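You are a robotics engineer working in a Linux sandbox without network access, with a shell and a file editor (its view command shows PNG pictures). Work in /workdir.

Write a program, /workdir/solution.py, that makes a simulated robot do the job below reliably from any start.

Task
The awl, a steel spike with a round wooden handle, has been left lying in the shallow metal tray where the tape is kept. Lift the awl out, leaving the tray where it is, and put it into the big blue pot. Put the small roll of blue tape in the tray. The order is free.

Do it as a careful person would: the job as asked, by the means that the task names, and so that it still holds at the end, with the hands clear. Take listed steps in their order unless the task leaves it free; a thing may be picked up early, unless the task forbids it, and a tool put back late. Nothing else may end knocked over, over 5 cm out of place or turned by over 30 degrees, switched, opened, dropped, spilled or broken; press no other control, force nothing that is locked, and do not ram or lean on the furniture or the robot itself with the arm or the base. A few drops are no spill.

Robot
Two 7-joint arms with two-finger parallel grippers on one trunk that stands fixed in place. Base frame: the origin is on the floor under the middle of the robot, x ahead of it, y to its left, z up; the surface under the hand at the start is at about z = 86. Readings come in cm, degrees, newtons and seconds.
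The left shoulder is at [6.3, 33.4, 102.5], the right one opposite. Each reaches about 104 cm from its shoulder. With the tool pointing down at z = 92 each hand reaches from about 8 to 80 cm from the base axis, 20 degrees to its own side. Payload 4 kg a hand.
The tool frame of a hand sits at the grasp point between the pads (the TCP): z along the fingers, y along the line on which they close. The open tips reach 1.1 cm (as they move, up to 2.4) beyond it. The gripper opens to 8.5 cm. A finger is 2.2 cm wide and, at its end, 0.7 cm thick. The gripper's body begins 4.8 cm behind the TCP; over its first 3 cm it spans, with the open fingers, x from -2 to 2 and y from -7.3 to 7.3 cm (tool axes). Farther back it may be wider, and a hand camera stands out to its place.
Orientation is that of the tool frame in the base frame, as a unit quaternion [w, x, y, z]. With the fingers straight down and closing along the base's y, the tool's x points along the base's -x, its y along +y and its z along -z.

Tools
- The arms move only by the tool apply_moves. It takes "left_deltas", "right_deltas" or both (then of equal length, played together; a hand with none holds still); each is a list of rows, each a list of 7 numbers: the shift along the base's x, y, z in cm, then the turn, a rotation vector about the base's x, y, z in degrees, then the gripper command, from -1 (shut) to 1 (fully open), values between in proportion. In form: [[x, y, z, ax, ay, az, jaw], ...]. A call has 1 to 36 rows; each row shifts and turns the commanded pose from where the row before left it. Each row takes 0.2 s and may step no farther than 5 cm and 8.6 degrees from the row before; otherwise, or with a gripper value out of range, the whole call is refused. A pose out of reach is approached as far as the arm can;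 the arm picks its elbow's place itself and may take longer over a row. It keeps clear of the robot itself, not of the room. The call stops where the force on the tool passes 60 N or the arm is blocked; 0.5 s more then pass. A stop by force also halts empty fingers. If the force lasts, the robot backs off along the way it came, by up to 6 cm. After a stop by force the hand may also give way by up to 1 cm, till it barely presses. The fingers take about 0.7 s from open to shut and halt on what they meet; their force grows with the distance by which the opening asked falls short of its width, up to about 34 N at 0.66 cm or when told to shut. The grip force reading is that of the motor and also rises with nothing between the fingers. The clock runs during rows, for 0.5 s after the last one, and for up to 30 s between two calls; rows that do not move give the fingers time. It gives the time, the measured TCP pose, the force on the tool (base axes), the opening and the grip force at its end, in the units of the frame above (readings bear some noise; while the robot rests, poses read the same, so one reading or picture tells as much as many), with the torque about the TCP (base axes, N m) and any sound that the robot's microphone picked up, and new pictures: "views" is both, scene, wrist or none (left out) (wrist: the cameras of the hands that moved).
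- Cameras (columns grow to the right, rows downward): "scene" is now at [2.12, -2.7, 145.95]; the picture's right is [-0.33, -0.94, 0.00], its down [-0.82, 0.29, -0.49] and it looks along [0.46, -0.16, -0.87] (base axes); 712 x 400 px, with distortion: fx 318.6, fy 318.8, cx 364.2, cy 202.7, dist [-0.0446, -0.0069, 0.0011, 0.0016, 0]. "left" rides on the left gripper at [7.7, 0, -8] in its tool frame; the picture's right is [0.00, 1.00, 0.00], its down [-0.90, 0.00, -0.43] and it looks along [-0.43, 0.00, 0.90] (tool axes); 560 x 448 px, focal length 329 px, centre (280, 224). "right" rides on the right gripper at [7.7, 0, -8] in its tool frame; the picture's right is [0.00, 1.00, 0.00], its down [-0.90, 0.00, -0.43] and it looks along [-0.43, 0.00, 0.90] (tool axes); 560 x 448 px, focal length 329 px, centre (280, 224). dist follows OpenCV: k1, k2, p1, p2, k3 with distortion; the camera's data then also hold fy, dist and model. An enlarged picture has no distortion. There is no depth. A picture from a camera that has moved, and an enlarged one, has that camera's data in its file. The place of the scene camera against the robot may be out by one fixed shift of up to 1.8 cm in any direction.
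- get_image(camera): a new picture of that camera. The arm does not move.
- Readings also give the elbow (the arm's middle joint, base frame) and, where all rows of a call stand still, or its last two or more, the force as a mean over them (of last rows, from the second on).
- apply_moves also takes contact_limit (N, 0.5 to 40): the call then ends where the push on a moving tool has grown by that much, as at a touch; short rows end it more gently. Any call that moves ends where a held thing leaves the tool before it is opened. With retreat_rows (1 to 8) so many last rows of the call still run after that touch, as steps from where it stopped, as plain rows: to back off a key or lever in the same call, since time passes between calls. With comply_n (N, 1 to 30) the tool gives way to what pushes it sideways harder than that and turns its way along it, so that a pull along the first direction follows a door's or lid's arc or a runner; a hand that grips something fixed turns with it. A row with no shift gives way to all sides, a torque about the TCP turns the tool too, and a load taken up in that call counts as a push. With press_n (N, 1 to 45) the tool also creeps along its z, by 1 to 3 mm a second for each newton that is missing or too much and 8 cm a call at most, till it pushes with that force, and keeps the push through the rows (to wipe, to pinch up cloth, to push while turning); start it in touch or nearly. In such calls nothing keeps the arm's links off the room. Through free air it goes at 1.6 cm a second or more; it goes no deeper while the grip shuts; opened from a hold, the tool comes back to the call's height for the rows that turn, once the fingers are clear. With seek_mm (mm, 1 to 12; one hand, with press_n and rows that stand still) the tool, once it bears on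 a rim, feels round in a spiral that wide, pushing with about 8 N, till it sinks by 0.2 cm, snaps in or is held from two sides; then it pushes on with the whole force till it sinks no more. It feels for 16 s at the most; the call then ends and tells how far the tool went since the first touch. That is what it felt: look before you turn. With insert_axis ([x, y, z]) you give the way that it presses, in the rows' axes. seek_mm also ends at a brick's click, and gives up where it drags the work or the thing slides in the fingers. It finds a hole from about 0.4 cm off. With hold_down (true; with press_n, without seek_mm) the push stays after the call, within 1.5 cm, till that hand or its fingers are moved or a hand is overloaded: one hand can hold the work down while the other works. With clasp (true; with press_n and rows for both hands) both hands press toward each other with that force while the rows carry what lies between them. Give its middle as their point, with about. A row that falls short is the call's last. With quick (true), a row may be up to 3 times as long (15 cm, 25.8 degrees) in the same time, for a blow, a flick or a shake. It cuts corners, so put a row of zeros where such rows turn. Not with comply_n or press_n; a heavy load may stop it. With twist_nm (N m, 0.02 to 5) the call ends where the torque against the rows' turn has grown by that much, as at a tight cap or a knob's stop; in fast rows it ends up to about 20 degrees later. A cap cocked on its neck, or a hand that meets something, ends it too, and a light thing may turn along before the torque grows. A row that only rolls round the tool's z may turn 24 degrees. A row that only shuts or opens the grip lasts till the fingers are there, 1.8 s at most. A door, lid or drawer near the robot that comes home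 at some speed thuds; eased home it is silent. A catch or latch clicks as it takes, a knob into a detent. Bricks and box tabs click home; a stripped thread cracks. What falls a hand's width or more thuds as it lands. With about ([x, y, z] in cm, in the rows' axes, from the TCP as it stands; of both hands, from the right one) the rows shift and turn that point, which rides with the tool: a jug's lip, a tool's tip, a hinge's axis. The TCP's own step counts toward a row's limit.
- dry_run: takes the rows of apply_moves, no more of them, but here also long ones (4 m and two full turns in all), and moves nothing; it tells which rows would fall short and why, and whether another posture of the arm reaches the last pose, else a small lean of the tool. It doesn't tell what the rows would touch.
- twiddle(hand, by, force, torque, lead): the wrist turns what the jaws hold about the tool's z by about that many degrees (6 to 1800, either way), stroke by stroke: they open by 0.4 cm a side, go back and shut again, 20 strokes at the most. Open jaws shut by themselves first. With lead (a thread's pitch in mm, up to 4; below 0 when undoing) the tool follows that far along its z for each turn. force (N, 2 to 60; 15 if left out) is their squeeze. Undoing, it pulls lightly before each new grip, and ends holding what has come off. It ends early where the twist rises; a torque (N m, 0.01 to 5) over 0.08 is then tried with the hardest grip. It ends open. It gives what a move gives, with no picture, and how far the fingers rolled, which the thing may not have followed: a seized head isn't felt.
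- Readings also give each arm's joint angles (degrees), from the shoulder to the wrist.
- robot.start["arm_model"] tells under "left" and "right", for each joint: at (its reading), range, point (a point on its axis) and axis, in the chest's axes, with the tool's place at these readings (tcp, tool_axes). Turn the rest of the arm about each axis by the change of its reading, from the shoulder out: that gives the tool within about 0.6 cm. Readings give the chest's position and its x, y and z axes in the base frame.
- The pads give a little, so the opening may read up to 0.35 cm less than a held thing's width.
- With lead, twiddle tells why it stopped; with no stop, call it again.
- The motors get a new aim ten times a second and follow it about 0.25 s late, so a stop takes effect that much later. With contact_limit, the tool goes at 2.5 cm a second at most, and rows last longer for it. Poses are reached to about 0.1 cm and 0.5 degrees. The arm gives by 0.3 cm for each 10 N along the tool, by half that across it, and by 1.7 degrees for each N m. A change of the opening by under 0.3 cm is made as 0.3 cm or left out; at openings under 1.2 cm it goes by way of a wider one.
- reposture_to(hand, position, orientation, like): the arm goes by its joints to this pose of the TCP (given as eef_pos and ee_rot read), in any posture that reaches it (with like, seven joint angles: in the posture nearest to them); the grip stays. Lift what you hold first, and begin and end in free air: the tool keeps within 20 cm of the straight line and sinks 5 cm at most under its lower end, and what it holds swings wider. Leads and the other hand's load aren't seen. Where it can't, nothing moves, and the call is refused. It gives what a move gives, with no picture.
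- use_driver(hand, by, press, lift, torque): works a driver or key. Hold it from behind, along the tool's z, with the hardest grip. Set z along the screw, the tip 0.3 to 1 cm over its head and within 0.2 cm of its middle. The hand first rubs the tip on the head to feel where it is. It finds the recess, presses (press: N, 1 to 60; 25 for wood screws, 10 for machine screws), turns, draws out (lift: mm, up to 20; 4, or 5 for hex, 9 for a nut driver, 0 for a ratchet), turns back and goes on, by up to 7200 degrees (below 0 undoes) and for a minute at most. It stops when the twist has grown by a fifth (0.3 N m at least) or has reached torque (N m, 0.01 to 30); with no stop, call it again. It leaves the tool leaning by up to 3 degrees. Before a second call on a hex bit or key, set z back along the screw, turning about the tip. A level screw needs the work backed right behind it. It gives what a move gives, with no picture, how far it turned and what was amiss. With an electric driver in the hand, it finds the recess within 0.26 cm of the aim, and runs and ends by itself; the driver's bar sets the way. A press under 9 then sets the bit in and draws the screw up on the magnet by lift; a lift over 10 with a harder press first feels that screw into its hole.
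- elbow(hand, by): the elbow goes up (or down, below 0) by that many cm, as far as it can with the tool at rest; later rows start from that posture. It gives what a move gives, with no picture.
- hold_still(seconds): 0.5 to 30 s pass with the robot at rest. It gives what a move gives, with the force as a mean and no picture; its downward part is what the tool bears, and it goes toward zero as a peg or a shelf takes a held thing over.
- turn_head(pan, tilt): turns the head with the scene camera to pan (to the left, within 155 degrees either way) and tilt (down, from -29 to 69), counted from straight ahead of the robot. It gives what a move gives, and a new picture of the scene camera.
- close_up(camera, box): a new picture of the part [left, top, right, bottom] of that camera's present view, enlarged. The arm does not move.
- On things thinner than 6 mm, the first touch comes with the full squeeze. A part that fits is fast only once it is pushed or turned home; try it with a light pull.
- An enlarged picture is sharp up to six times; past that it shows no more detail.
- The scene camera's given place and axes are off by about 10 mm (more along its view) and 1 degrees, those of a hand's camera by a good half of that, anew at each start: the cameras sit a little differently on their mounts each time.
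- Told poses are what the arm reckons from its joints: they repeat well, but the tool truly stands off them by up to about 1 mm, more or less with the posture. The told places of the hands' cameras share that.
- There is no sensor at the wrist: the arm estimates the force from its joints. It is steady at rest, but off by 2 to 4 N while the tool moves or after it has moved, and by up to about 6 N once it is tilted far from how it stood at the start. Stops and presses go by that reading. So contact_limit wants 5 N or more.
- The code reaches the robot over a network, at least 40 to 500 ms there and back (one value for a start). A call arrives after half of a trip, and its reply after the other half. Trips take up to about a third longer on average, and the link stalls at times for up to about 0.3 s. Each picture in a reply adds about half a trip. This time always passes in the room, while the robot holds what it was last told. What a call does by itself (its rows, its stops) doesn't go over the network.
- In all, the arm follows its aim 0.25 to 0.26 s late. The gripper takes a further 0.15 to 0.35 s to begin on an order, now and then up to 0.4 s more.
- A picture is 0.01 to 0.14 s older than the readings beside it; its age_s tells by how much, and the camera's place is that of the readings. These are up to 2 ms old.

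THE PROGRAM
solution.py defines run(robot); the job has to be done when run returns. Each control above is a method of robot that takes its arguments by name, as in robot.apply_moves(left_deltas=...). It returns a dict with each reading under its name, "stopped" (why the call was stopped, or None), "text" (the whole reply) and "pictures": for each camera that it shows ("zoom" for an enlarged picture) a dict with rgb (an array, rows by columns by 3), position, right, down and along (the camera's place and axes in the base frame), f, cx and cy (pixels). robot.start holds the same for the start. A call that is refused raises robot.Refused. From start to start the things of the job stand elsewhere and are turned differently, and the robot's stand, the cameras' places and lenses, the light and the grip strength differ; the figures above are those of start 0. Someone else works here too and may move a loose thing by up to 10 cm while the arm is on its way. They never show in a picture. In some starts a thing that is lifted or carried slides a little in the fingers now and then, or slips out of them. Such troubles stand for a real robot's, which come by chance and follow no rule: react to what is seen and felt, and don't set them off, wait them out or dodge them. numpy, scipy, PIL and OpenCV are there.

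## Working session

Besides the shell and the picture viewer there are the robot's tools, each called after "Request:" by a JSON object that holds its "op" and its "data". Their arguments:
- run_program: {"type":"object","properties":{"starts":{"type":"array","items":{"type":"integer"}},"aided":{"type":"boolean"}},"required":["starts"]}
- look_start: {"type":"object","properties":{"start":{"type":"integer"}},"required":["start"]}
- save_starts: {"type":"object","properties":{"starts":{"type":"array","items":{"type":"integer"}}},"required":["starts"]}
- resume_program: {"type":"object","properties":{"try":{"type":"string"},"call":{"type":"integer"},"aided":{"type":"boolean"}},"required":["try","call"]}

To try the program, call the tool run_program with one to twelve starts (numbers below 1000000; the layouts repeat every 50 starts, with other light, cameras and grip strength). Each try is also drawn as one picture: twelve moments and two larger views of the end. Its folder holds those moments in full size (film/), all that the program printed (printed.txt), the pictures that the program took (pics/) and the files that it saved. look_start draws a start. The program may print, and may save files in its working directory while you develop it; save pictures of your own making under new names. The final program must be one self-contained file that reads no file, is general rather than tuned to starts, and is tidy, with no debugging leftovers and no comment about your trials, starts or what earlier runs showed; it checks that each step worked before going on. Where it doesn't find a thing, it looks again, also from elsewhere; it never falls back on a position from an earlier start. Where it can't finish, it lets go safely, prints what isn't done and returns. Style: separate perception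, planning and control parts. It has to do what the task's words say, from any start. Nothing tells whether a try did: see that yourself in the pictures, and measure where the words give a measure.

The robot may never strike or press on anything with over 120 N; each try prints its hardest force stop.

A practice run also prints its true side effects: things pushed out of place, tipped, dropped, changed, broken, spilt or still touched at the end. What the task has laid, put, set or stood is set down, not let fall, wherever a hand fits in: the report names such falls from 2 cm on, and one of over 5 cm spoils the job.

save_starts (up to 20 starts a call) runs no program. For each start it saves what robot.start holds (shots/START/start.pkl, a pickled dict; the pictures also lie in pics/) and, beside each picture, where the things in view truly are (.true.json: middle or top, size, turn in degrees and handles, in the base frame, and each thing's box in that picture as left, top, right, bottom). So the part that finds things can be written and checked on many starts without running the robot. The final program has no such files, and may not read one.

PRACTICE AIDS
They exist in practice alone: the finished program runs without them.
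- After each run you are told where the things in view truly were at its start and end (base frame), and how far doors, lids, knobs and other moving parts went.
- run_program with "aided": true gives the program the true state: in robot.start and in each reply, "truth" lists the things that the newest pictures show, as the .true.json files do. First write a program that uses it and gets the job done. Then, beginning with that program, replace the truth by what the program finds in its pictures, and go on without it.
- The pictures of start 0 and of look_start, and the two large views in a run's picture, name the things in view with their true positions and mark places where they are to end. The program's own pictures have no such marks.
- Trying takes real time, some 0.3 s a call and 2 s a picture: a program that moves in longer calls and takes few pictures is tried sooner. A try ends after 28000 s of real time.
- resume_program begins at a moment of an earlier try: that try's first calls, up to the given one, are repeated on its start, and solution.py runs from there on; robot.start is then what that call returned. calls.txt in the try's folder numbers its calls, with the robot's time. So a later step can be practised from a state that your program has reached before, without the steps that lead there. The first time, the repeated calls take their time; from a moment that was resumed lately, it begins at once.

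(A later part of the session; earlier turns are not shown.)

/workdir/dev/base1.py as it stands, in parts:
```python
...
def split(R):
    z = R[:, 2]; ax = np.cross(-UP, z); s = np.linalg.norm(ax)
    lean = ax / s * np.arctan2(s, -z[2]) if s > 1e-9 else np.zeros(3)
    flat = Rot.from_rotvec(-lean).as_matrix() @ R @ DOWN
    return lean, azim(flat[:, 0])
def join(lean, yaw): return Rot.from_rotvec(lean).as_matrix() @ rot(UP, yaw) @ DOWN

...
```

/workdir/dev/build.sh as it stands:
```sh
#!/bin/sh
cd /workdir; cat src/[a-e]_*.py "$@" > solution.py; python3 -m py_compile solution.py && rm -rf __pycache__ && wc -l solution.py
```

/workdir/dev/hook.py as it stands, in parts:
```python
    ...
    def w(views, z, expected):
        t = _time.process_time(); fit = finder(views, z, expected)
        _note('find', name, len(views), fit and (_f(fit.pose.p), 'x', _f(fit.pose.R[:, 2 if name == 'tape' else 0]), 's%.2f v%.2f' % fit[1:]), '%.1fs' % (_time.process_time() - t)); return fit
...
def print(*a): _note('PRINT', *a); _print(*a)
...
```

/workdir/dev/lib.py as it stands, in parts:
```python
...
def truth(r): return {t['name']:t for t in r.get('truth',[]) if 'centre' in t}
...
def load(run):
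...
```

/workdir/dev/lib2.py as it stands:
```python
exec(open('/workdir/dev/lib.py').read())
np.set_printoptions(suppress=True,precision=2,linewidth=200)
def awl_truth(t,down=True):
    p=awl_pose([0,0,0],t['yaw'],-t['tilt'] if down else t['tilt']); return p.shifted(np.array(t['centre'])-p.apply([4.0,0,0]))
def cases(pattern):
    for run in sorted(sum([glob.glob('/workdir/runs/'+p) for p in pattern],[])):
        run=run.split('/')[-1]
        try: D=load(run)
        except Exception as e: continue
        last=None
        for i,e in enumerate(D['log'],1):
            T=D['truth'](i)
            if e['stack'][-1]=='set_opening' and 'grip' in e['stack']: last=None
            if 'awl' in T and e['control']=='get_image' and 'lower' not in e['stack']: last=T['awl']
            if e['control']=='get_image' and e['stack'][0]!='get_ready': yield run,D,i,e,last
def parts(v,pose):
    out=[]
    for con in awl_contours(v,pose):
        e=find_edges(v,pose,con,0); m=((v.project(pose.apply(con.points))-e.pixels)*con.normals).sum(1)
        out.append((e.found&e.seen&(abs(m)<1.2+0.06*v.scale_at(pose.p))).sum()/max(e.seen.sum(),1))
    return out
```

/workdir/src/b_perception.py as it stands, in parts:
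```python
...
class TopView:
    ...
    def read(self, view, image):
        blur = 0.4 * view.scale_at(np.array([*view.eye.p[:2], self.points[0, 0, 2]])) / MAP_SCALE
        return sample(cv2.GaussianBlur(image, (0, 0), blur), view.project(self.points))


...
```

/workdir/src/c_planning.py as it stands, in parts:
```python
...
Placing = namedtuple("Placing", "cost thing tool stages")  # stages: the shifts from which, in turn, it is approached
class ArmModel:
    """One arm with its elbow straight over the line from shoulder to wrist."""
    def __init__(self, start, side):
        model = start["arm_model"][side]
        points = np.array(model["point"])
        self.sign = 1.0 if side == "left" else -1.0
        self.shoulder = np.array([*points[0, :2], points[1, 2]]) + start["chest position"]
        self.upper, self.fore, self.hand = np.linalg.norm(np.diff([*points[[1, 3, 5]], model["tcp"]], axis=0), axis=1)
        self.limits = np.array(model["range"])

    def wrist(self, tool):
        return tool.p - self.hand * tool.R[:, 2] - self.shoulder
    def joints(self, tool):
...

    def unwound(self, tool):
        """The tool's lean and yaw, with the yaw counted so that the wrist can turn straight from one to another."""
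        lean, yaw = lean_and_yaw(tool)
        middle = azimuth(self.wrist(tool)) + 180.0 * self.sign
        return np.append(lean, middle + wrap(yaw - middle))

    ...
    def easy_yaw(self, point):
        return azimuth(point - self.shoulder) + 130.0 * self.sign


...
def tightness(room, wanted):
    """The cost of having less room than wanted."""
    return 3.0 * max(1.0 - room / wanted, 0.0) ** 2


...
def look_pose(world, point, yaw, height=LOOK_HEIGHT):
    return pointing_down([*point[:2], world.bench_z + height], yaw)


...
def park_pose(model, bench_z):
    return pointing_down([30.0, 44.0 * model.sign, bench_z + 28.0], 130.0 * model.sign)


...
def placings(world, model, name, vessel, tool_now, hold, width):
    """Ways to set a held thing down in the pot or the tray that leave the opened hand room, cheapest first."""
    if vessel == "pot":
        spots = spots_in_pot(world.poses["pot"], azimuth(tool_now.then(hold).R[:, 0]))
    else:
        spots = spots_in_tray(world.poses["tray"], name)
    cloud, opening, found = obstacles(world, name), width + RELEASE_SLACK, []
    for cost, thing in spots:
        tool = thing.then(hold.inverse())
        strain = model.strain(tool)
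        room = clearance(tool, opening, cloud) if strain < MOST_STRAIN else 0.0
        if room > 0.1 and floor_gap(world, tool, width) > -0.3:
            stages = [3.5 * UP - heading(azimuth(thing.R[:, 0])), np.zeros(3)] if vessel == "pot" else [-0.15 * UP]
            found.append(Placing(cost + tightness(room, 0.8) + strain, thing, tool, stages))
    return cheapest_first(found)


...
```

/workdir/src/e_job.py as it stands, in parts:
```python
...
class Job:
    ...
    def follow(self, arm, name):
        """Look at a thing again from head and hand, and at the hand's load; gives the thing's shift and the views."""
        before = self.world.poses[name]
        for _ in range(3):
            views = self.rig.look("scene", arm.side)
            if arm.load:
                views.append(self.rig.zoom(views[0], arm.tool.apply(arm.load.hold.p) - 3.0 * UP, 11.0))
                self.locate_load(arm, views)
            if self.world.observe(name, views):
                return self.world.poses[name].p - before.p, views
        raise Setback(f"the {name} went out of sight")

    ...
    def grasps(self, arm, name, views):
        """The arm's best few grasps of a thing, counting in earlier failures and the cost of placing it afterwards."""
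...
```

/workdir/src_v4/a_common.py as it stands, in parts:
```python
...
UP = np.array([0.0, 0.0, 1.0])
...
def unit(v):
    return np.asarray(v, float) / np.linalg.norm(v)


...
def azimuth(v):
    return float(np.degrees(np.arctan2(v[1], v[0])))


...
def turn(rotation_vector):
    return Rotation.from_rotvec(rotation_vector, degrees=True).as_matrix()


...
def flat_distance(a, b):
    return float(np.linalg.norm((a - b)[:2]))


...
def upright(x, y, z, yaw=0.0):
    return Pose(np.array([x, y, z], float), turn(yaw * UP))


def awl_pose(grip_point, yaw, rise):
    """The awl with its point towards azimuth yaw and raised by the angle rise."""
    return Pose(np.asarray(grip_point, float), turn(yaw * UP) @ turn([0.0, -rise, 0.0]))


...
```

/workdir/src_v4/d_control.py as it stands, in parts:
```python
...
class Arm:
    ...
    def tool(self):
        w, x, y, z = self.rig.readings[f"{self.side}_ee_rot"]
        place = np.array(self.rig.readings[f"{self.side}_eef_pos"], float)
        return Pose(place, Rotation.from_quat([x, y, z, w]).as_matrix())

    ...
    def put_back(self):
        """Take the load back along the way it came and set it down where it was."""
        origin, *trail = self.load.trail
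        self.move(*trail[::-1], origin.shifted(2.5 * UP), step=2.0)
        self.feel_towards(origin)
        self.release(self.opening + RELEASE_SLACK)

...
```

View /workdir/dev/t.png

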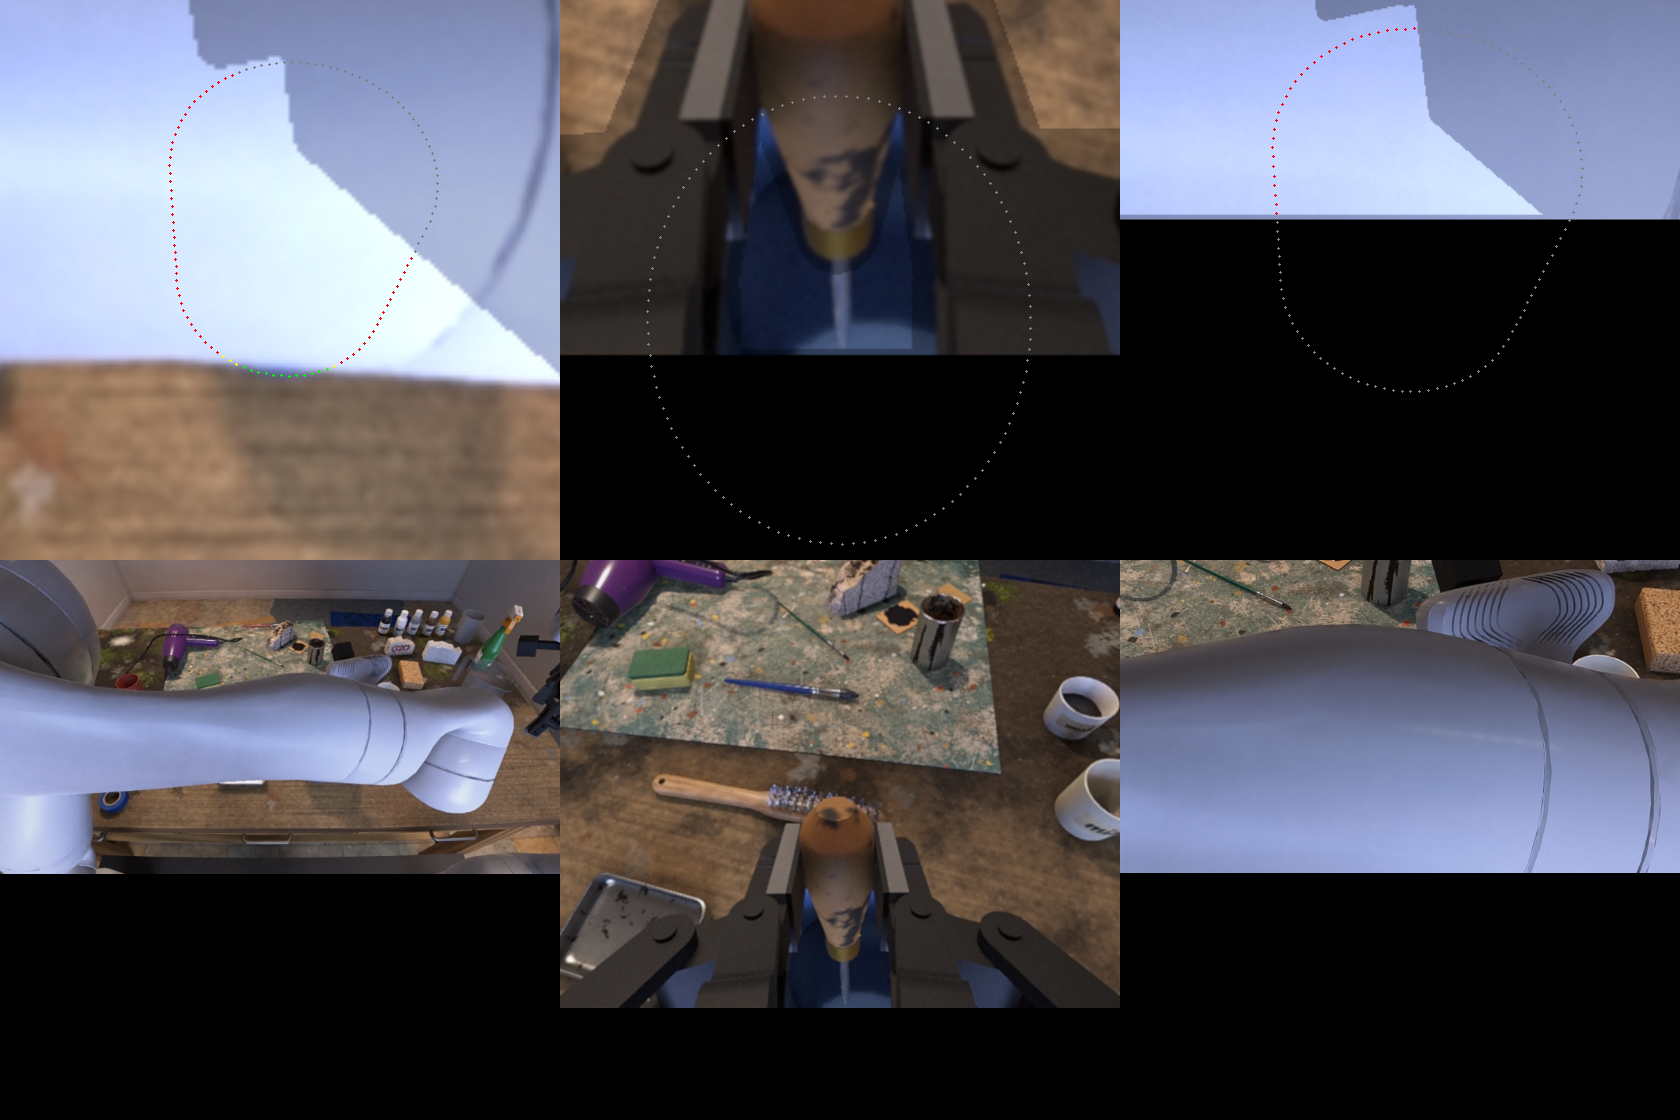

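```bash
cd /workdir && python3 - <<'E'
p='/workdir/src/c_planning.py'; s=open(p).read()
s=s.replace('''        self.limits = np.array(model["range"])
''','''        self.limits = np.array(model["range"])
        self.head = np.array(start["pictures"]["scene"]["position"], float)
''')
s=s.replace('''    def unwound(self, tool):''','''    def sight_gap(self, tool, point):
        """How far the forearm's axis keeps from the head's line of sight to a point."""
        wrist = self.wrist(tool)
        elbow = turn(azimuth(wrist) * UP) @ turn([0.0, self.joints(tool)[1], 0.0]) @ (self.upper * UP)
        forearm = np.linspace(elbow, wrist, 12) + self.shoulder - self.head
        return float(np.linalg.norm(np.cross(forearm, unit(point - self.head)), axis=1).min())

    def unwound(self, tool):''')
open(p,'w').write(s)
p='/workdir/src/e_job.py'; s=open(p).read()
s=s.replace('''            if arm.load:
                arm.put_back()''','''            if arm.load:
                self.failed_grasps.append((arm, arm.load.trail[0]))
                arm.put_back()''')
open(p,'w').write(s)
E
cat > dev/d6.py <<'E'
exec(open('/workdir/dev/lib2.py').read())
rows=[]
for run in sorted(glob.glob('/workdir/runs/01[1-7]_start*')):
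    run=run.split('/')[-1]
    try: D=load(run)
    except Exception: continue
    M={s:ArmModel(D['start'],s) for s in('left','right')}
    T=dict(truth(D['start']))
    for i,e in enumerate(D['log'],1):
        T.update(D['truth'](i))
        if e['control']=='close_up' and 'set_down' in e['stack']:
            side=D['log'][i-2]['args']['camera']; t=D['tool'](i,side)
            ves='slop pot' if 'awl_into_pot' in e['stack'] else 'scrap tray'
            if ves not in T: continue
            c=np.array(T[ves]['centre'])
            el=np.array(e['readings'][side+'_elbow']); w=M[side].wrist(t)+M[side].shoulder; h=np.array(D['log'][i-3]['reply']['pictures']['scene']['position'])
            real=np.linalg.norm(np.cross(np.linspace(el,w,12)-h,unit(c-h)),axis=1).min()
            note=[n for k,n in D['notes'] if k==i and n.startswith('find')]
            rows.append((M[side].sight_gap(t,c),real,run,i,side,ves,note[0][-32:] if note else ''))
for ves in('slop pot','scrap tray'):
    R=sorted(r for r in rows if r[5]==ves); print(ves,len(R),np.percentile([r[0] for r in R],[0,5,25,50,75,100]))
    for r in R[:12]: print('%.1f %.1f'%r[:2],*r[2:])
E
OMP_NUM_THREADS=1 python3 dev/d6.py
```

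```text
slop pot 191 [ 2.09 17.43 28.91 30.47 31.61 34.5 ]
2.1 1.4 017_start118 39 left slop pot find pot 3 None 0.0s
2.1 1.4 017_start118 42 left slop pot find pot 3 None 0.0s
2.1 1.4 017_start118 36 left slop pot find pot 3 None 0.0s
8.6 13.5 012_start54 58 right slop pot , 1.0, 0.0], 's0.75 v0.59') 0.0s
11.2 13.3 015_start106 80 right slop pot , 1.0, 0.0], 's0.86 v0.66') 0.0s
11.3 13.0 012_start59 81 right slop pot , 1.0, 0.0], 's0.82 v0.67') 0.0s
11.6 13.0 012_start59 87 right slop pot , 1.0, 0.0], 's0.85 v0.70') 0.0s
13.6 14.5 012_start59 120 right slop pot , 0.0, 0.0], 's0.94 v0.56') 0.0s
15.4 16.6 012_start59 115 right slop pot , 0.0, 0.0], 's0.95 v1.00') 0.0s
16.1 17.9 012_start59 75 right slop pot , 0.0, 0.0], 's0.95 v1.00') 0.0s
18.8 20.5 012_start59 58 right slop pot , 0.0, 0.0], 's0.95 v1.00') 0.0s
19.1 20.3 012_start59 69 right slop pot , 0.0, 0.0], 's0.91 v0.66') 0.0s
scrap tray 124 [15.43 16.52 17.64 17.87 18.72 20.43]
15.4 15.7 016_start111 68 left scrap tray , 1.0, 0.0], 's0.85 v0.54') 0.0s
15.7 16.3 015_start109 77 left scrap tray , 1.0, 0.0], 's0.83 v0.51') 0.0s
15.9 15.7 013_start61 68 left scrap tray , 1.0, 0.0], 's0.82 v0.49') 0.0s
16.1 14.7 014_start71 68 left scrap tray , 1.0, 0.0], 's0.85 v0.50') 0.0s
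16.4 16.9 011_start18 81 left scrap tray , 1.0, 0.0], 's0.81 v0.48') 0.0s
16.4 14.8 016_start121 68 left scrap tray , 1.0, 0.0], 's0.89 v0.51') 0.0s
16.5 15.9 011_start25 68 left scrap tray , 1.0, 0.0], 's0.78 v0.49') 0.0s
16.5 16.4 016_start120 96 left scrap tray , 1.0, 0.0], 's0.87 v0.51') 0.0s
16.6 16.1 011_start20 77 left scrap tray , 1.0, 0.0], 's0.78 v0.50') 0.0s
16.6 16.1 012_start59 176 left scrap tray , 1.0, 0.0], 's0.82 v0.50') 0.0s
16.7 16.5 013_start67 83 left scrap tray , 1.0, 0.0], 's0.84 v0.51') 0.0s
16.7 15.1 012_start58 122 left scrap tray , 1.0, 0.0], 's0.80 v0.50') 0.0s
```

```bash
cd /workdir && python3 - <<'E'
p='/workdir/src/c_planning.py'; s=open(p).read()
old='''            found.append(Placing(cost + tightness(room, 0.8) + strain, thing, tool, stages))
'''
new='''            hiding = 2.0 * tightness(model.sight_gap(tool, thing.p), 14.0)
            found.append(Placing(cost + tightness(room, 0.8) + strain + hiding, thing, tool, stages))
'''
assert old in s
open(p,'w').write(s.replace(old,new))
E
cat > dev/d7.py <<'E'
exec(open('/workdir/dev/lib2.py').read())
# choice of arm for the awl over a grid of layouts
D=load('017_start118')
class R:
    start=D['start']
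rng=np.random.default_rng(0)
for tx,ty,px,py in [(34,10,36,-9.3),(34,10,30,-8),(34,10,45,-8),(39,10,39,-9),(44,10,44,-9),(44,10,52,-8),(34,5,34,-14),(44,5,38,-14),(44,10,30,-7),(34,10,26,-12),(34,10,52,-9),(44,0,44,-19),(34,10,27,-45),(44,10,54,-45)]:
    job=Job(R); w=job.world
    w.poses.update(pot=upright(px,py,86),tray=upright(tx,ty,86,90),awl=awl_pose([tx+0.65,ty+1.1,87.8],-91,7.5))
    out=[]
    for start_side in ('left','right'):
      for side,arm in job.rig.arms.items():
        pose=look_pose(w,w.poses['awl'].p,arm.model.easy_yaw(w.poses['awl'].p),23) if side==start_side else park_pose(arm.model,86)
        x,y,z,q=Rotation.from_matrix(pose.R).as_quat(); job.rig.readings[side+'_ee_rot']=[q,x,y,z]; job.rig.readings[side+'_eef_pos']=pose.p
      for side,arm in job.rig.arms.items():
        g=job.grasps(arm,'awl',[])
        if g:
            g=g[0]; pl=placings(w,arm.model,'awl','pot',g.tool,g.hold,g.width)
            out.append('%s %.1f gap %s'%(side[0],g.cost+flat_distance(g.tool.p,arm.model.shoulder)/30,'%.0f'%arm.model.sight_gap(pl[0].tool,pl[0].thing.p) if pl else '-'))
    print((tx,ty,px,py),' | '.join(out))
E
OMP_NUM_THREADS=1 python3 dev/d7.py
```

```text
(34, 10, 36, -9.3) l 6.2 gap 27 | r 6.0 gap 30 | l 6.1 gap 27 | r 5.9 gap 30
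(34, 10, 30, -8) l 6.2 gap 26 | r 6.3 gap 30 | l 6.0 gap 26 | r 6.2 gap 30
(34, 10, 45, -8) l 6.4 gap 29 | r 5.7 gap 29 | l 6.2 gap 29 | r 5.6 gap 29
(39, 10, 39, -9) l 6.3 gap 27 | r 5.9 gap 29 | l 6.1 gap 27 | r 5.8 gap 29
(44, 10, 44, -9) l 6.5 gap 26 | r 5.9 gap 29 | l 6.4 gap 26 | r 5.7 gap 29
(44, 10, 52, -8) l 6.6 gap 28 | r 5.8 gap 30 | l 6.5 gap 28 | r 5.7 gap 30
(34, 5, 34, -14) l 6.5 gap 27 | r 5.1 gap 31 | l 6.2 gap 27 | r 5.0 gap 31
(44, 5, 38, -14) l 6.6 gap 27 | r 5.1 gap 30 | l 6.4 gap 27 | r 4.9 gap 30
(44, 10, 30, -7) l 6.4 gap 26 | r 6.4 gap 30 | l 6.3 gap 26 | r 6.3 gap 30
(34, 10, 26, -12) l 6.1 gap 25 | r 6.7 gap 30 | l 5.9 gap 25 | r 6.6 gap 30
(34, 10, 52, -9) l 6.4 gap 27 | r 5.6 gap 30 | l 6.3 gap 27 | r 5.5 gap 30
(44, 0, 44, -19) l 9.1 gap 27 | r 4.8 gap 31 | l 8.9 gap 27 | r 4.6 gap 31
(34, 10, 27, -45) l 14.2 gap - | r 7.0 gap 32 | l 14.0 gap - | r 6.9 gap 32
(44, 10, 54, -45) l 14.3 gap - | r 5.9 gap 30 | l 14.2 gap - | r 5.8 gap 30
```

```bash
cd /workdir && cat > dev/left.py <<'E'

_choose = Job.choose_arm
def _left(self, name, views):
    if name == 'awl' and not self.failed_grasps:
        arm = self.rig.arms['left']
        return arm, self.grasps(arm, name, views)[0]
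    return _choose(self, name, views)
Job.choose_arm = _left
E
dev/build.sh dev/hook.py dev/left.py; python3 - <<'E'
import glob,pickle
seen={}
for run in sorted(glob.glob('/workdir/runs/01[1-7]_start*')):
    n=int(run.split('start')[-1])%50
    if n in seen: continue
    try: D=pickle.load(open(run+'/log.pkl','rb'))
    except Exception: continue
    T={}
    for r in [D['start']]+[e['reply'] for e in D['log'][:18]]:
        for t in r.get('truth',[]):
            if 'centre' in t: T.setdefault(t['name'],t['centre'][:2])
    seen[n]=(T.get('slop pot'),T.get('scrap tray'),T.get('insulating tape'))
for n,v in sorted(seen.items(),key=lambda kv:-kv[1][0][1])[:8]: print(n,v)
E
```

```text
1459 solution.py
18 ([36.0, -9.3], [34.0, 10.0], [26.4, 40.2])
6 ([43.4, -16.6], [44.0, 5.0], [40.0, 35.3])
19 ([32.6, -17.2], [39.0, 5.0], [33.3, 22.1])
10 ([37.4, -18.4], [39.0, 5.0], [49.9, 18.1])
20 ([34.2, -18.9], [34.0, 5.0], [28.8, 24.6])
27 ([38.2, -19.2], [44.0, 0.0], [49.6, 19.8])
9 ([38.2, -21.5], [34.0, 0.0], [23.9, 21.6])
2 ([42.1, -22.9], [39.0, 10.0], [38.7, 22.5])
```

Request:
{"op": "run_program", "data": {"starts": [168,218,169,156], "aided": true}}

```text
start 168: the program ran to its end; ended at 148 s after 88 calls; force stops 0; side effects: none; picture: runs/018_start168/film.png
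truly, at the start (base frame, cm): awl middle [34.6, 7.0, 88.1], turned -91.0 degrees; slop pot middle [36.0, -9.3, 91.0], turned -90.0 degrees; insulating tape middle [26.4, 40.2, 86.9], turned 55.0 degrees; scrap tray top [34.0, 10.0, 86.4], turned -90.0 degrees; wire brush middle [49.6, 3.0, 87.8], turned -87.0 degrees; scrap tray middle [34.0, 10.0, 87.1], turned -90.0 degrees; sponge middle [65.0, 24.0, 87.6]; mixing cup middle [57.0, -31.0, 89.0], turned -90.0 degrees; blue mop brush middle [66.4, 6.0, 86.8], turned -86.0 degrees; sand pot middle [61.5, 47.5, 89.0], turned -90.0 degrees; middle bench drawer middle [40.1, 4.0, 73.9], slid to 0.0 (shut 0.0, open 33.0)
truly, at the end (base frame, cm): awl middle [36.1, -9.2, 91.1], turned 38.0 degrees; slop pot middle [36.2, -9.2, 91.0], turned -90.0 degrees; insulating tape middle [34.0, 9.8, 87.3], turned 89.0 degrees; scrap tray top [34.0, 10.0, 86.4], turned -90.0 degrees; water jug middle [57.0, -57.0, 93.2], turned 10.0 degrees; stirring stick middle [54.0, -41.0, 86.1], turned -15.0 degrees; foam offcut middle [50.0, 61.9, 86.5], turned -90.0 degrees; foam offcut middle [46.0, 66.0, 86.5], turned -90.0 degrees; mixing cup middle [57.0, -31.0, 89.0], turned -90.0 degrees; sand pot middle [61.5, 47.5, 89.0], turned -90.0 degrees; right bench drawer middle [40.1, -44.7, 73.9], slid to 0.0 (shut 0.0, open 33.0); left bench drawer middle [40.1, 52.7, 73.9], slid to 0.0 (shut 0.0, open 33.0); foam offcut middle [50.0, 70.0, 86.5], turned -90.0 degrees; scrap tray middle [34.0, 10.0, 87.1], turned -90.0 degrees
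truly, parts that move: middle bench drawer slides from 0 (shut) to 330 (open) mm: 0 at the start, 0 to 0 on the way, 0 at the end; left bench drawer slides from 0 (shut) to 330 (open) mm: 0 at the start, 0 to 0 on the way, 0 at the end; right bench drawer slides from 0 (shut) to 330 (open) mm: 0 at the start, 0 to 0 on the way, 0 at the end
Done: the awl is in the pot and the tape lies in the tray.

start 218: the program ran to its end; ended at 132 s after 79 calls; force stops 0; side effects: none; picture: runs/018_start218/film.png
truly, at the start (base frame, cm): awl middle [34.6, 7.0, 88.1], turned -91.0 degrees; slop pot middle [36.0, -9.3, 91.0], turned -90.0 degrees; insulating tape middle [26.4, 40.2, 86.9], turned 55.0 degrees; scrap tray top [34.0, 10.0, 86.4], turned -90.0 degrees; wire brush middle [49.6, 3.0, 87.8], turned -87.0 degrees; scrap tray middle [34.0, 10.0, 87.1], turned -90.0 degrees; sponge middle [65.0, 24.0, 87.6]; mixing cup middle [57.0, -31.0, 89.0], turned -90.0 degrees; sand pot middle [61.5, 47.5, 89.0], turned -90.0 degrees; blue mop brush middle [66.4, 6.0, 86.8], turned -86.0 degrees; middle bench drawer middle [40.1, 4.0, 73.9], slid to 0.0 (shut 0.0, open 33.0)
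truly, at the end (base frame, cm): awl middle [35.9, -9.3, 91.1], turned 38.0 degrees; slop pot middle [36.0, -9.3, 91.0], turned -90.0 degrees; insulating tape middle [34.1, 9.9, 87.3], turned 85.0 degrees; scrap tray top [34.1, 10.0, 86.4], turned -90.0 degrees; water jug middle [57.0, -57.0, 93.2], turned 10.0 degrees; stirring stick middle [54.0, -41.0, 86.1], turned -15.0 degrees; foam offcut middle [50.0, 61.9, 86.5], turned -90.0 degrees; foam offcut middle [46.0, 66.0, 86.5], turned -90.0 degrees; mixing cup middle [57.0, -31.0, 89.0], turned -90.0 degrees; sand pot middle [61.5, 47.5, 89.0], turned -90.0 degrees; right bench drawer middle [40.1, -44.7, 73.9], slid to 0.0 (shut 0.0, open 33.0); left bench drawer middle [40.1, 52.7, 73.9], slid to 0.0 (shut 0.0, open 33.0); foam offcut middle [50.0, 70.0, 86.5], turned -90.0 degrees; scrap tray middle [34.1, 10.0, 87.1], turned -90.0 degrees
truly, parts that move: middle bench drawer slides from 0 (shut) to 330 (open) mm: 0 at the start, 0 to 0 on the way, 0 at the end; left bench drawer slides from 0 (shut) to 330 (open) mm: 0 at the start, 0 to 0 on the way, 0 at the end; right bench drawer slides from 0 (shut) to 330 (open) mm: 0 at the start, 0 to 0 on the way, 0 at the end
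Done: the awl is in the pot and the tape lies in the tray.

start 169: the program ran to its end; ended at 155 s after 88 calls; force stops 0; side effects: none; picture: runs/018_start169/film.png
truly, at the start (base frame, cm): awl middle [39.6, 2.0, 88.1], turned -91.0 degrees; slop pot middle [32.6, -17.2, 91.0], turned -55.0 degrees; insulating tape middle [33.3, 22.1, 86.9], turned 87.0 degrees; scrap tray top [39.0, 5.0, 86.4], turned -90.0 degrees; scrap tray middle [39.0, 5.0, 87.1], turned -90.0 degrees; wire brush middle [54.6, -2.0, 87.8], turned -87.0 degrees; mixing cup middle [62.0, -36.0, 89.0], turned -90.0 degrees; sponge middle [70.0, 19.0, 87.6]; stirring stick middle [59.0, -46.0, 86.1], turned -15.0 degrees; sand pot middle [66.5, 42.5, 89.0], turned -90.0 degrees
truly, at the end (base frame, cm): awl middle [32.4, -17.3, 91.1], turned 23.0 degrees; slop pot middle [32.5, -17.2, 91.0], turned -55.0 degrees; insulating tape middle [39.0, 4.9, 87.3], turned 86.0 degrees; scrap tray top [39.0, 5.0, 86.4], turned -90.0 degrees; foam offcut middle [51.0, 61.0, 86.5], turned -90.0 degrees; foam offcut middle [55.0, 56.9, 86.5], turned -90.0 degrees; stirring stick middle [59.0, -46.0, 86.1], turned -15.0 degrees; mixing cup middle [62.0, -36.0, 89.0], turned -90.0 degrees; water jug middle [62.0, -62.0, 93.2], turned 10.0 degrees; foam offcut middle [55.0, 65.0, 86.5], turned -90.0 degrees; left bench drawer middle [45.1, 47.7, 73.9], slid to 0.0 (shut 0.0, open 33.0); right bench drawer middle [45.1, -49.7, 73.9], slid to 0.0 (shut 0.0, open 33.0); sand pot middle [66.5, 42.5, 89.0], turned -90.0 degrees
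truly, parts that move: left bench drawer slides from 0 (shut) to 330 (open) mm: 0 at the start, 0 to 0 on the way, 0 at the end; right bench drawer slides from 0 (shut) to 330 (open) mm: 0 at the start, 0 to 0 on the way, 0 at the end; middle bench drawer slides from 0 (shut) to 330 (open) mm: 0 at the start, 0 to 0 on the way, 0 at the end
Done: the awl is in the pot and the tape lies in the tray.

start 156: the program ran to its end; ended at 116 s after 86 calls; force stops 0; side effects: none; picture: runs/018_start156/film.png
truly, at the start (base frame, cm): awl middle [44.6, 2.0, 88.1], turned -91.0 degrees; slop pot middle [43.4, -16.6, 91.0], turned 23.0 degrees; insulating tape middle [40.0, 35.3, 86.9], turned 50.0 degrees; scrap tray top [44.0, 5.0, 86.4], turned -90.0 degrees; scrap tray middle [44.0, 5.0, 87.1], turned -90.0 degrees; wire brush middle [59.6, -2.0, 87.8], turned -87.0 degrees; sponge middle [75.0, 19.0, 87.6]
truly, at the end (base frame, cm): awl middle [43.6, -16.6, 91.2], turned 122.0 degrees; slop pot middle [43.4, -16.6, 91.0], turned 23.0 degrees; insulating tape middle [43.9, 5.0, 87.3], turned 110.0 degrees; scrap tray top [44.0, 5.0, 86.4], turned -90.0 degrees; foam offcut middle [56.0, 61.0, 86.5], turned -90.0 degrees; foam offcut middle [60.0, 56.9, 86.5], turned -90.0 degrees; stirring stick middle [64.0, -46.0, 86.1], turned -15.0 degrees
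truly, parts that move: left bench drawer slides from 0 (shut) to 330 (open) mm: 0 at the start, 0 to 0 on the way, 0 at the end; right bench drawer slides from 0 (shut) to 330 (open) mm: 0 at the start, 0 to 0 on the way, 0 at the end; middle bench drawer slides from 0 (shut) to 330 (open) mm: 0 at the start, 0 to 0 on the way, 0 at the end
Done: the awl is in the pot and the tape lies in the tray.
```

```bash
cd /workdir && python3 dev/sum.py 018; python3 dev/show.py 018_start168 28 58 | cut -c1-200;  python3 dev/show.py 018_start169 28 58 | cut -c1-200
```

```text
018_start156 86 z86.03 pot0.92 tray0.79 tape0.97 awl0.91 | 34:short; 35:short; 36:short; 37:short
018_start168 88 z86.00 pot0.92 tray0.75 tape0.92 awl0.92 | 
018_start169 88 z85.98 pot0.86 tray0.73 tape0.85 awl0.8 | 34:short; 40:slid awl [0.16, 0.05, -0.34] [-0.0, 29.0, -2.0]; 80:STOP(lower) stopped in row 11 (left hand): the force on the to
018_start218 79 z85.89 pot0.88 tray0.77 tape0.92 awl0.92 | 
29 apply_mov take>grip>feel_towards t51.0 l [34.4 11.5 89.2] w3.71 F[ 0 -1  0] q[  32   16    5  123  -19   37 -102] 
30 apply_mov take>grip>set_opening t52.8 l [34.4 11.4 89.1] w2.56 F[ 0 -1  1] q[  32   16    4  123  -19   37 -101] 
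31 apply_mov take>move t54.5 l [34.4 11.5 93.9] w2.56 F[ 1 -1 -1] q[  33   10    6  118  -16   47 -106] 
33 apply_mov set_down>move t63.0 l [ 40.  -15.1 109.5] w2.56 F[1 0 2] q[ 28  50 -30  37 -17 102  32] 
34 apply_mov set_down>move t66.4 l [ 33.6 -10.7 109.2] w2.56 F[-1 -1  1] q[ 12  49 -50  60 -17  92  98] 
35 look scene [awl [34.5, -10.2, 104.8] 31.0 59] [pot [36.0, -9.3, 91.0] -90.0 0] [tape [26.4, 40.2, 86.9] 55.0 0] [tray [34.0, 10.0, 87.1] -90.0 0]
36 look left
37 look scene
       in hand awl ([34.52, -10.2, 104.88], 'shift', [0.14, -0.1, 0.01], 'turn', [-0.0, 1.0, 1.0], 's0.87 v1.00')
       find pot 3 ([35.99, -9.31, 86.0], 'x', [1.0, 0.0, 0.0], 's0.92 v0.88') 0.1s
38 apply_mov set_down>lower>move t71.3 l [ 33.4 -10.7 109.2] w2.56 F[ 0 -1  0] q[ 12  48 -50  60 -16  91  98] 
39 apply_mov set_down>lower>feel_towards t76.6 l [ 33.4 -10.8 100.4] w2.56 F[-2  0  2] q[ 11  53 -49  70 -14  81 105] 
40 look scene [awl [34.4, -10.3, 96.0] 29.0 59]
41 look left [awl [34.4, -10.3, 96.1] 29.0 59]
42 look scene
       in hand awl ([34.31, -10.29, 96.09], 'shift', [-0.02, 0.07, -0.05], 'turn', [0.0, 1.0, -0.0], 's0.84 v1.00')
       find pot 3 ([35.99, -9.3, 86.0], 'x', [1.0, 0.0, 0.0], 's0.93 v0.59') 0.1s
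43 apply_mov set_down>lower>feel_towards t83.2 l [ 34.3 -10.2  97. ] w2.56 F[ 0 -1  2] q[ 10  56 -48  71 -12  79 108] 
44 apply_mov set_down>release>set_opening t85.1 l [ 34.3 -10.2  97. ] w3.58 F[ 0 -1  2] q[ 10  56 -48  71 -12  79 108] 
45 apply_mov set_down>move t86.5 l [36.4 -9.  98.8] w3.58 F[ 0 -2  2] q[  9  56 -48  66 -12  84 107] 
46 apply_mov look_down_at>bring_up>travel>rise>move t89.8 l [ 36.3  -9.  103.1] w3.58 F[ 0 -1  1] q[ 36  34 -34  68  18  83  83] 
48 apply_mov look_down_at>bring_up>travel>move t92.6 l [ 36.1  -9.3 109. ] w8.51 F[ 1 -1  1] q[ 42  31 -24  59  12  92  42] 
49 look left [awl [36.1, -9.2, 91.1] 38.0 44] [pot [36.2, -9.2, 91.0] -90.0 0]
       find pot 1 ([36.25, -9.14, 86.0], 'x', [1.0, 0.0, 0.0], 's0.94 v1.00') 0.0s
51 apply_mov survey>park>travel>move t97.9 l [ 30.1  44.  114. ] w8.51 F[ 1 -1  0] q[-6 -8 16 96  2 91 72] 
52 look scene
       find pot 1 ([36.22, -9.19, 86.0], 'x', [1.0, 0.0, 0.0], 's0.95 v1.00') 0.0s
       find tray 1 ([33.97, 10.04, 86.0], 'x', [-0.01, 1.0, 0.0], 's0.78 v1.00') 0.0s
       find tape 1 ([26.35, 40.24, 87.06], 'x', [0.0, 0.0, 1.0], 's1.00 v1.00') 0.1s
54 apply_mov take>hover>bring_up>travel>move t101.7 l [ 26.3  40.3 103. ] w8.51 F[1 0 1] q[ -6 -12  12 120   2  72  61] 
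55 look scene
56 look left
       find tape 2 ([26.4, 40.25, 87.06], 'x', [0.02, -0.01, 1.0], 's1.00 v1.00') 0.1s
       find tray 2 ([33.97, 10.04, 86.0], 'x', [-0.01, 1.0, 0.0], 's0.78 v1.00') 0.0s
58 apply_mov take>hover>move t105.7 l [26.3 40.2 91.5] w8.51 F[2 0 1] q[ -8  -1  11 136   1  45  49] 
59 look scene [tape [30.0, 33.2, 86.9] 59.0 0]
29 look left [awl [39.6, 2.0, 88.1] -91.0 11] [pot [32.6, -17.2, 91.0] -55.0 0] [tape [33.3, 22.1, 86.9] 87.0 0] [tray [39.0, 5.0, 87.1] -90.0 0]
       find awl 2 ([39.61, 6.01, 87.42], 'x', [-0.02, -0.99, 0.17], 's0.80 v1.00') 0.0s
30 apply_mov take>grip>move t52.9 l [39.5  6.4 92.1] w3.67 F[2 1 3] q[  20   21  -14  108   -9   45 -115] 
31 apply_mov take>grip>feel_towards t55.4 l [39.4  6.4 89.1] w3.67 F[0 1 1] q[  20   24  -13  111   -9   39 -114] 
32 apply_mov take>grip>set_opening t57.4 l [39.4  6.4 89.2] w2.57 F[0 1 2] q[  20   24  -13  111   -9   39 -114] 
33 apply_mov take>move t59.8 l [39.4  6.3 93.8] w2.57 F[ 2  1 -1] q[  20   19  -13  107   -9   48 -115] 
34 dry_run set_down>plan_set_down>can_follow left hand would fall short: row 6, 7, 8, 9, 10 (row 6: joint 4, 6 at its end (1 is at the shoulder); short by 2.5 cm and 9.0 degrees; another posture 
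36 apply_mov set_down>move t69.9 l [ 38.3 -22.4 109.8] w2.57 F[1 1 0] q[ 37  64 -86  16  39 109  20] 
37 apply_mov set_down>move t73.2 l [ 30.1 -18.6 109.6] w2.57 F[1 0 0] q[  20   69 -101   52   34   94   63] 
38 look scene [awl [29.7, -19.0, 104.3] 19.0 82]
39 look left
40 look scene
       in hand awl ([29.52, -19.01, 104.24], 'shift', [0.16, 0.05, -0.34], 'turn', [-0.0, 29.0, -2.0], 's0.79 v1.00')
       find pot 3 ([32.42, -17.23, 85.98], 'x', [1.0, 0.0, 0.0], 's0.95 v0.90') 0.1s
41 apply_mov set_down>move t78.0 l [ 30.1 -18.6 109.6] w2.57 F[1 0 0] q[  20   69 -101   52   34   94   63] 
43 apply_mov set_down>move t80.8 l [ 29.3 -18.2 110.1] w2.57 F[ 1  1 -1] q[ 36  62 -93  34  43 113  76] 
44 look scene [awl [30.3, -17.9, 104.9] 16.0 64]
45 look left [awl [30.3, -17.9, 104.9] 16.0 65]
46 look scene
       in hand awl ([30.21, -17.92, 104.89], 'shift', [-0.04, -0.01, 0.05], 'turn', [-0.0, -0.0, -0.0], 's0.77 v1.00')
       find pot 3 ([32.43, -17.22, 85.98], 'x', [1.0, 0.0, 0.0], 's0.86 v0.91') 0.1s
47 apply_mov set_down>lower>move t85.7 l [ 29.3 -18.1 110.1] w2.57 F[1 1 0] q[ 36  62 -93  34  43 113  76] 
48 apply_mov set_down>lower>feel_towards t90.7 l [ 29.2 -18.1 101.8] w2.57 F[2 0 1] q[ 30  68 -93  50  44 102  74] 
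49 look scene [awl [30.3, -17.8, 96.5] 16.0 64]
50 look left
51 look scene
       in hand awl ([30.19, -17.75, 96.45], 'shift', [0.08, -0.01, -0.03], 'turn', [0.0, -1.0, 0.0], 's0.87 v1.00')
       find pot 3 ([32.43, -17.22, 85.98], 'x', [1.0, 0.0, 0.0], 's0.92 v0.65') 0.1s
52 apply_mov set_down>lower>feel_towards t97.5 l [ 30.2 -17.9  98.3] w2.57 F[2 1 1] q[ 27  71 -93  53  46  99  75] 
53 apply_mov set_down>release>set_opening t99.3 l [ 30.2 -17.9  98.3] w3.59 F[2 1 1] q[ 27  71 -93  53  46  99  75] 
54 apply_mov set_down>move t100.7 l [ 31.7 -17.4 100.9] w3.59 F[ 1  2 -1] q[ 28  69 -93  47  45 103  77] 
55 apply_mov look_down_at>bring_up>travel>rise>move t103.2 l [ 31.8 -17.5 102.9] w3.59 F[0 0 1] q[ 37  56 -83  56  58 103  69] 
57 apply_mov look_down_at>bring_up>travel>move t106.2 l [ 32.4 -17.2 109. ] w8.50 F[0 0 0] q[ 41  51 -76  44  52 108  26] 
58 look left [awl [32.4, -17.3, 91.1] 23.0 45] [pot [32.5, -17.2, 91.0] -55.0 0]
       find pot 1 ([32.43, -17.21, 85.98], 'x', [1.0, 0.0, 0.0], 's1.00 v1.00') 0.0s
```

View /workdir/runs/018_start168/film.png

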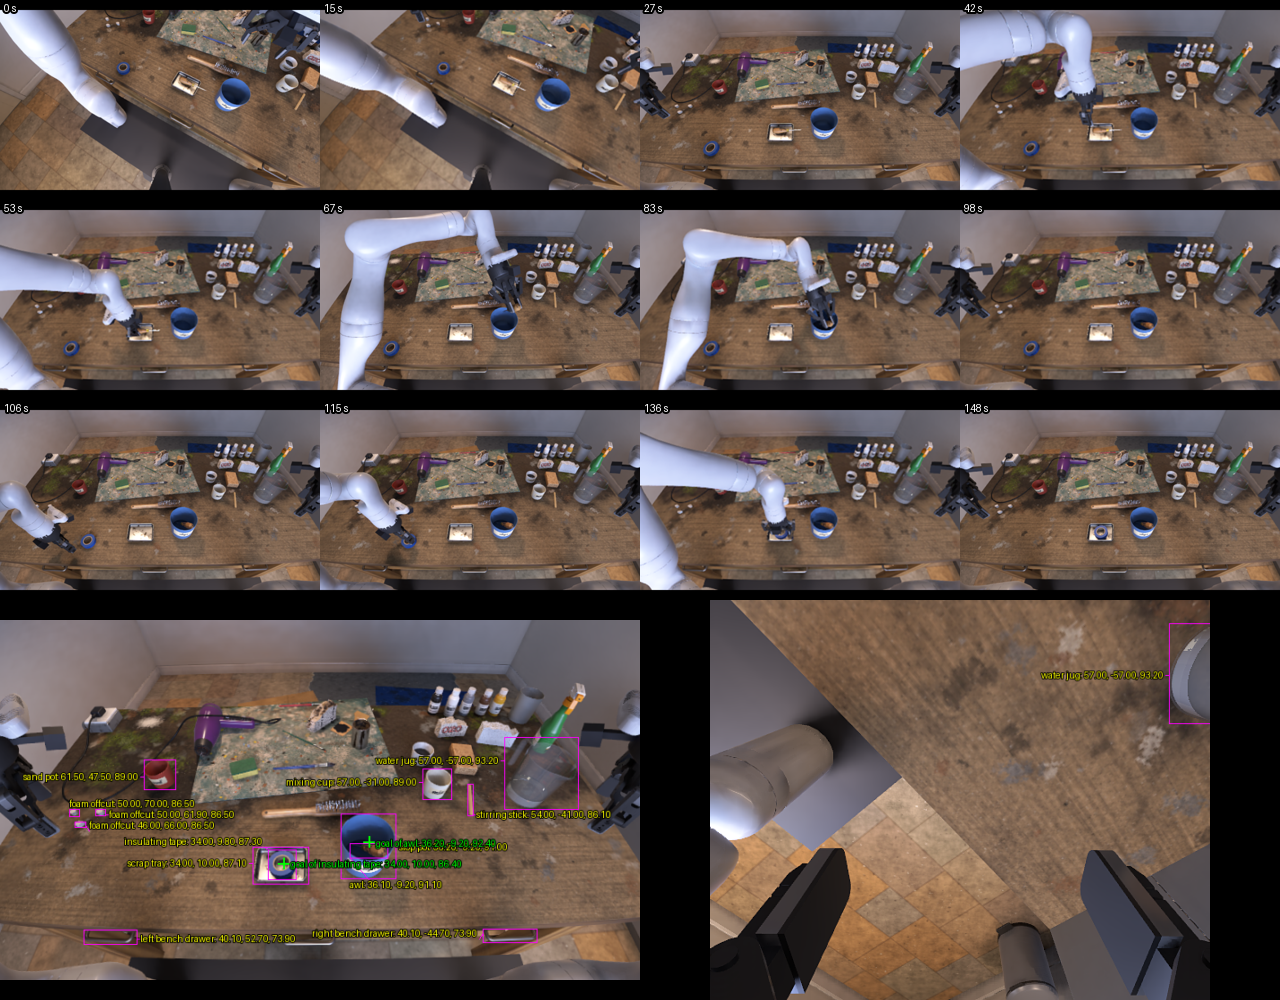

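```bash
cd /workdir && dev/build.sh dev/hook.py
```

```text
1451 solution.py
```

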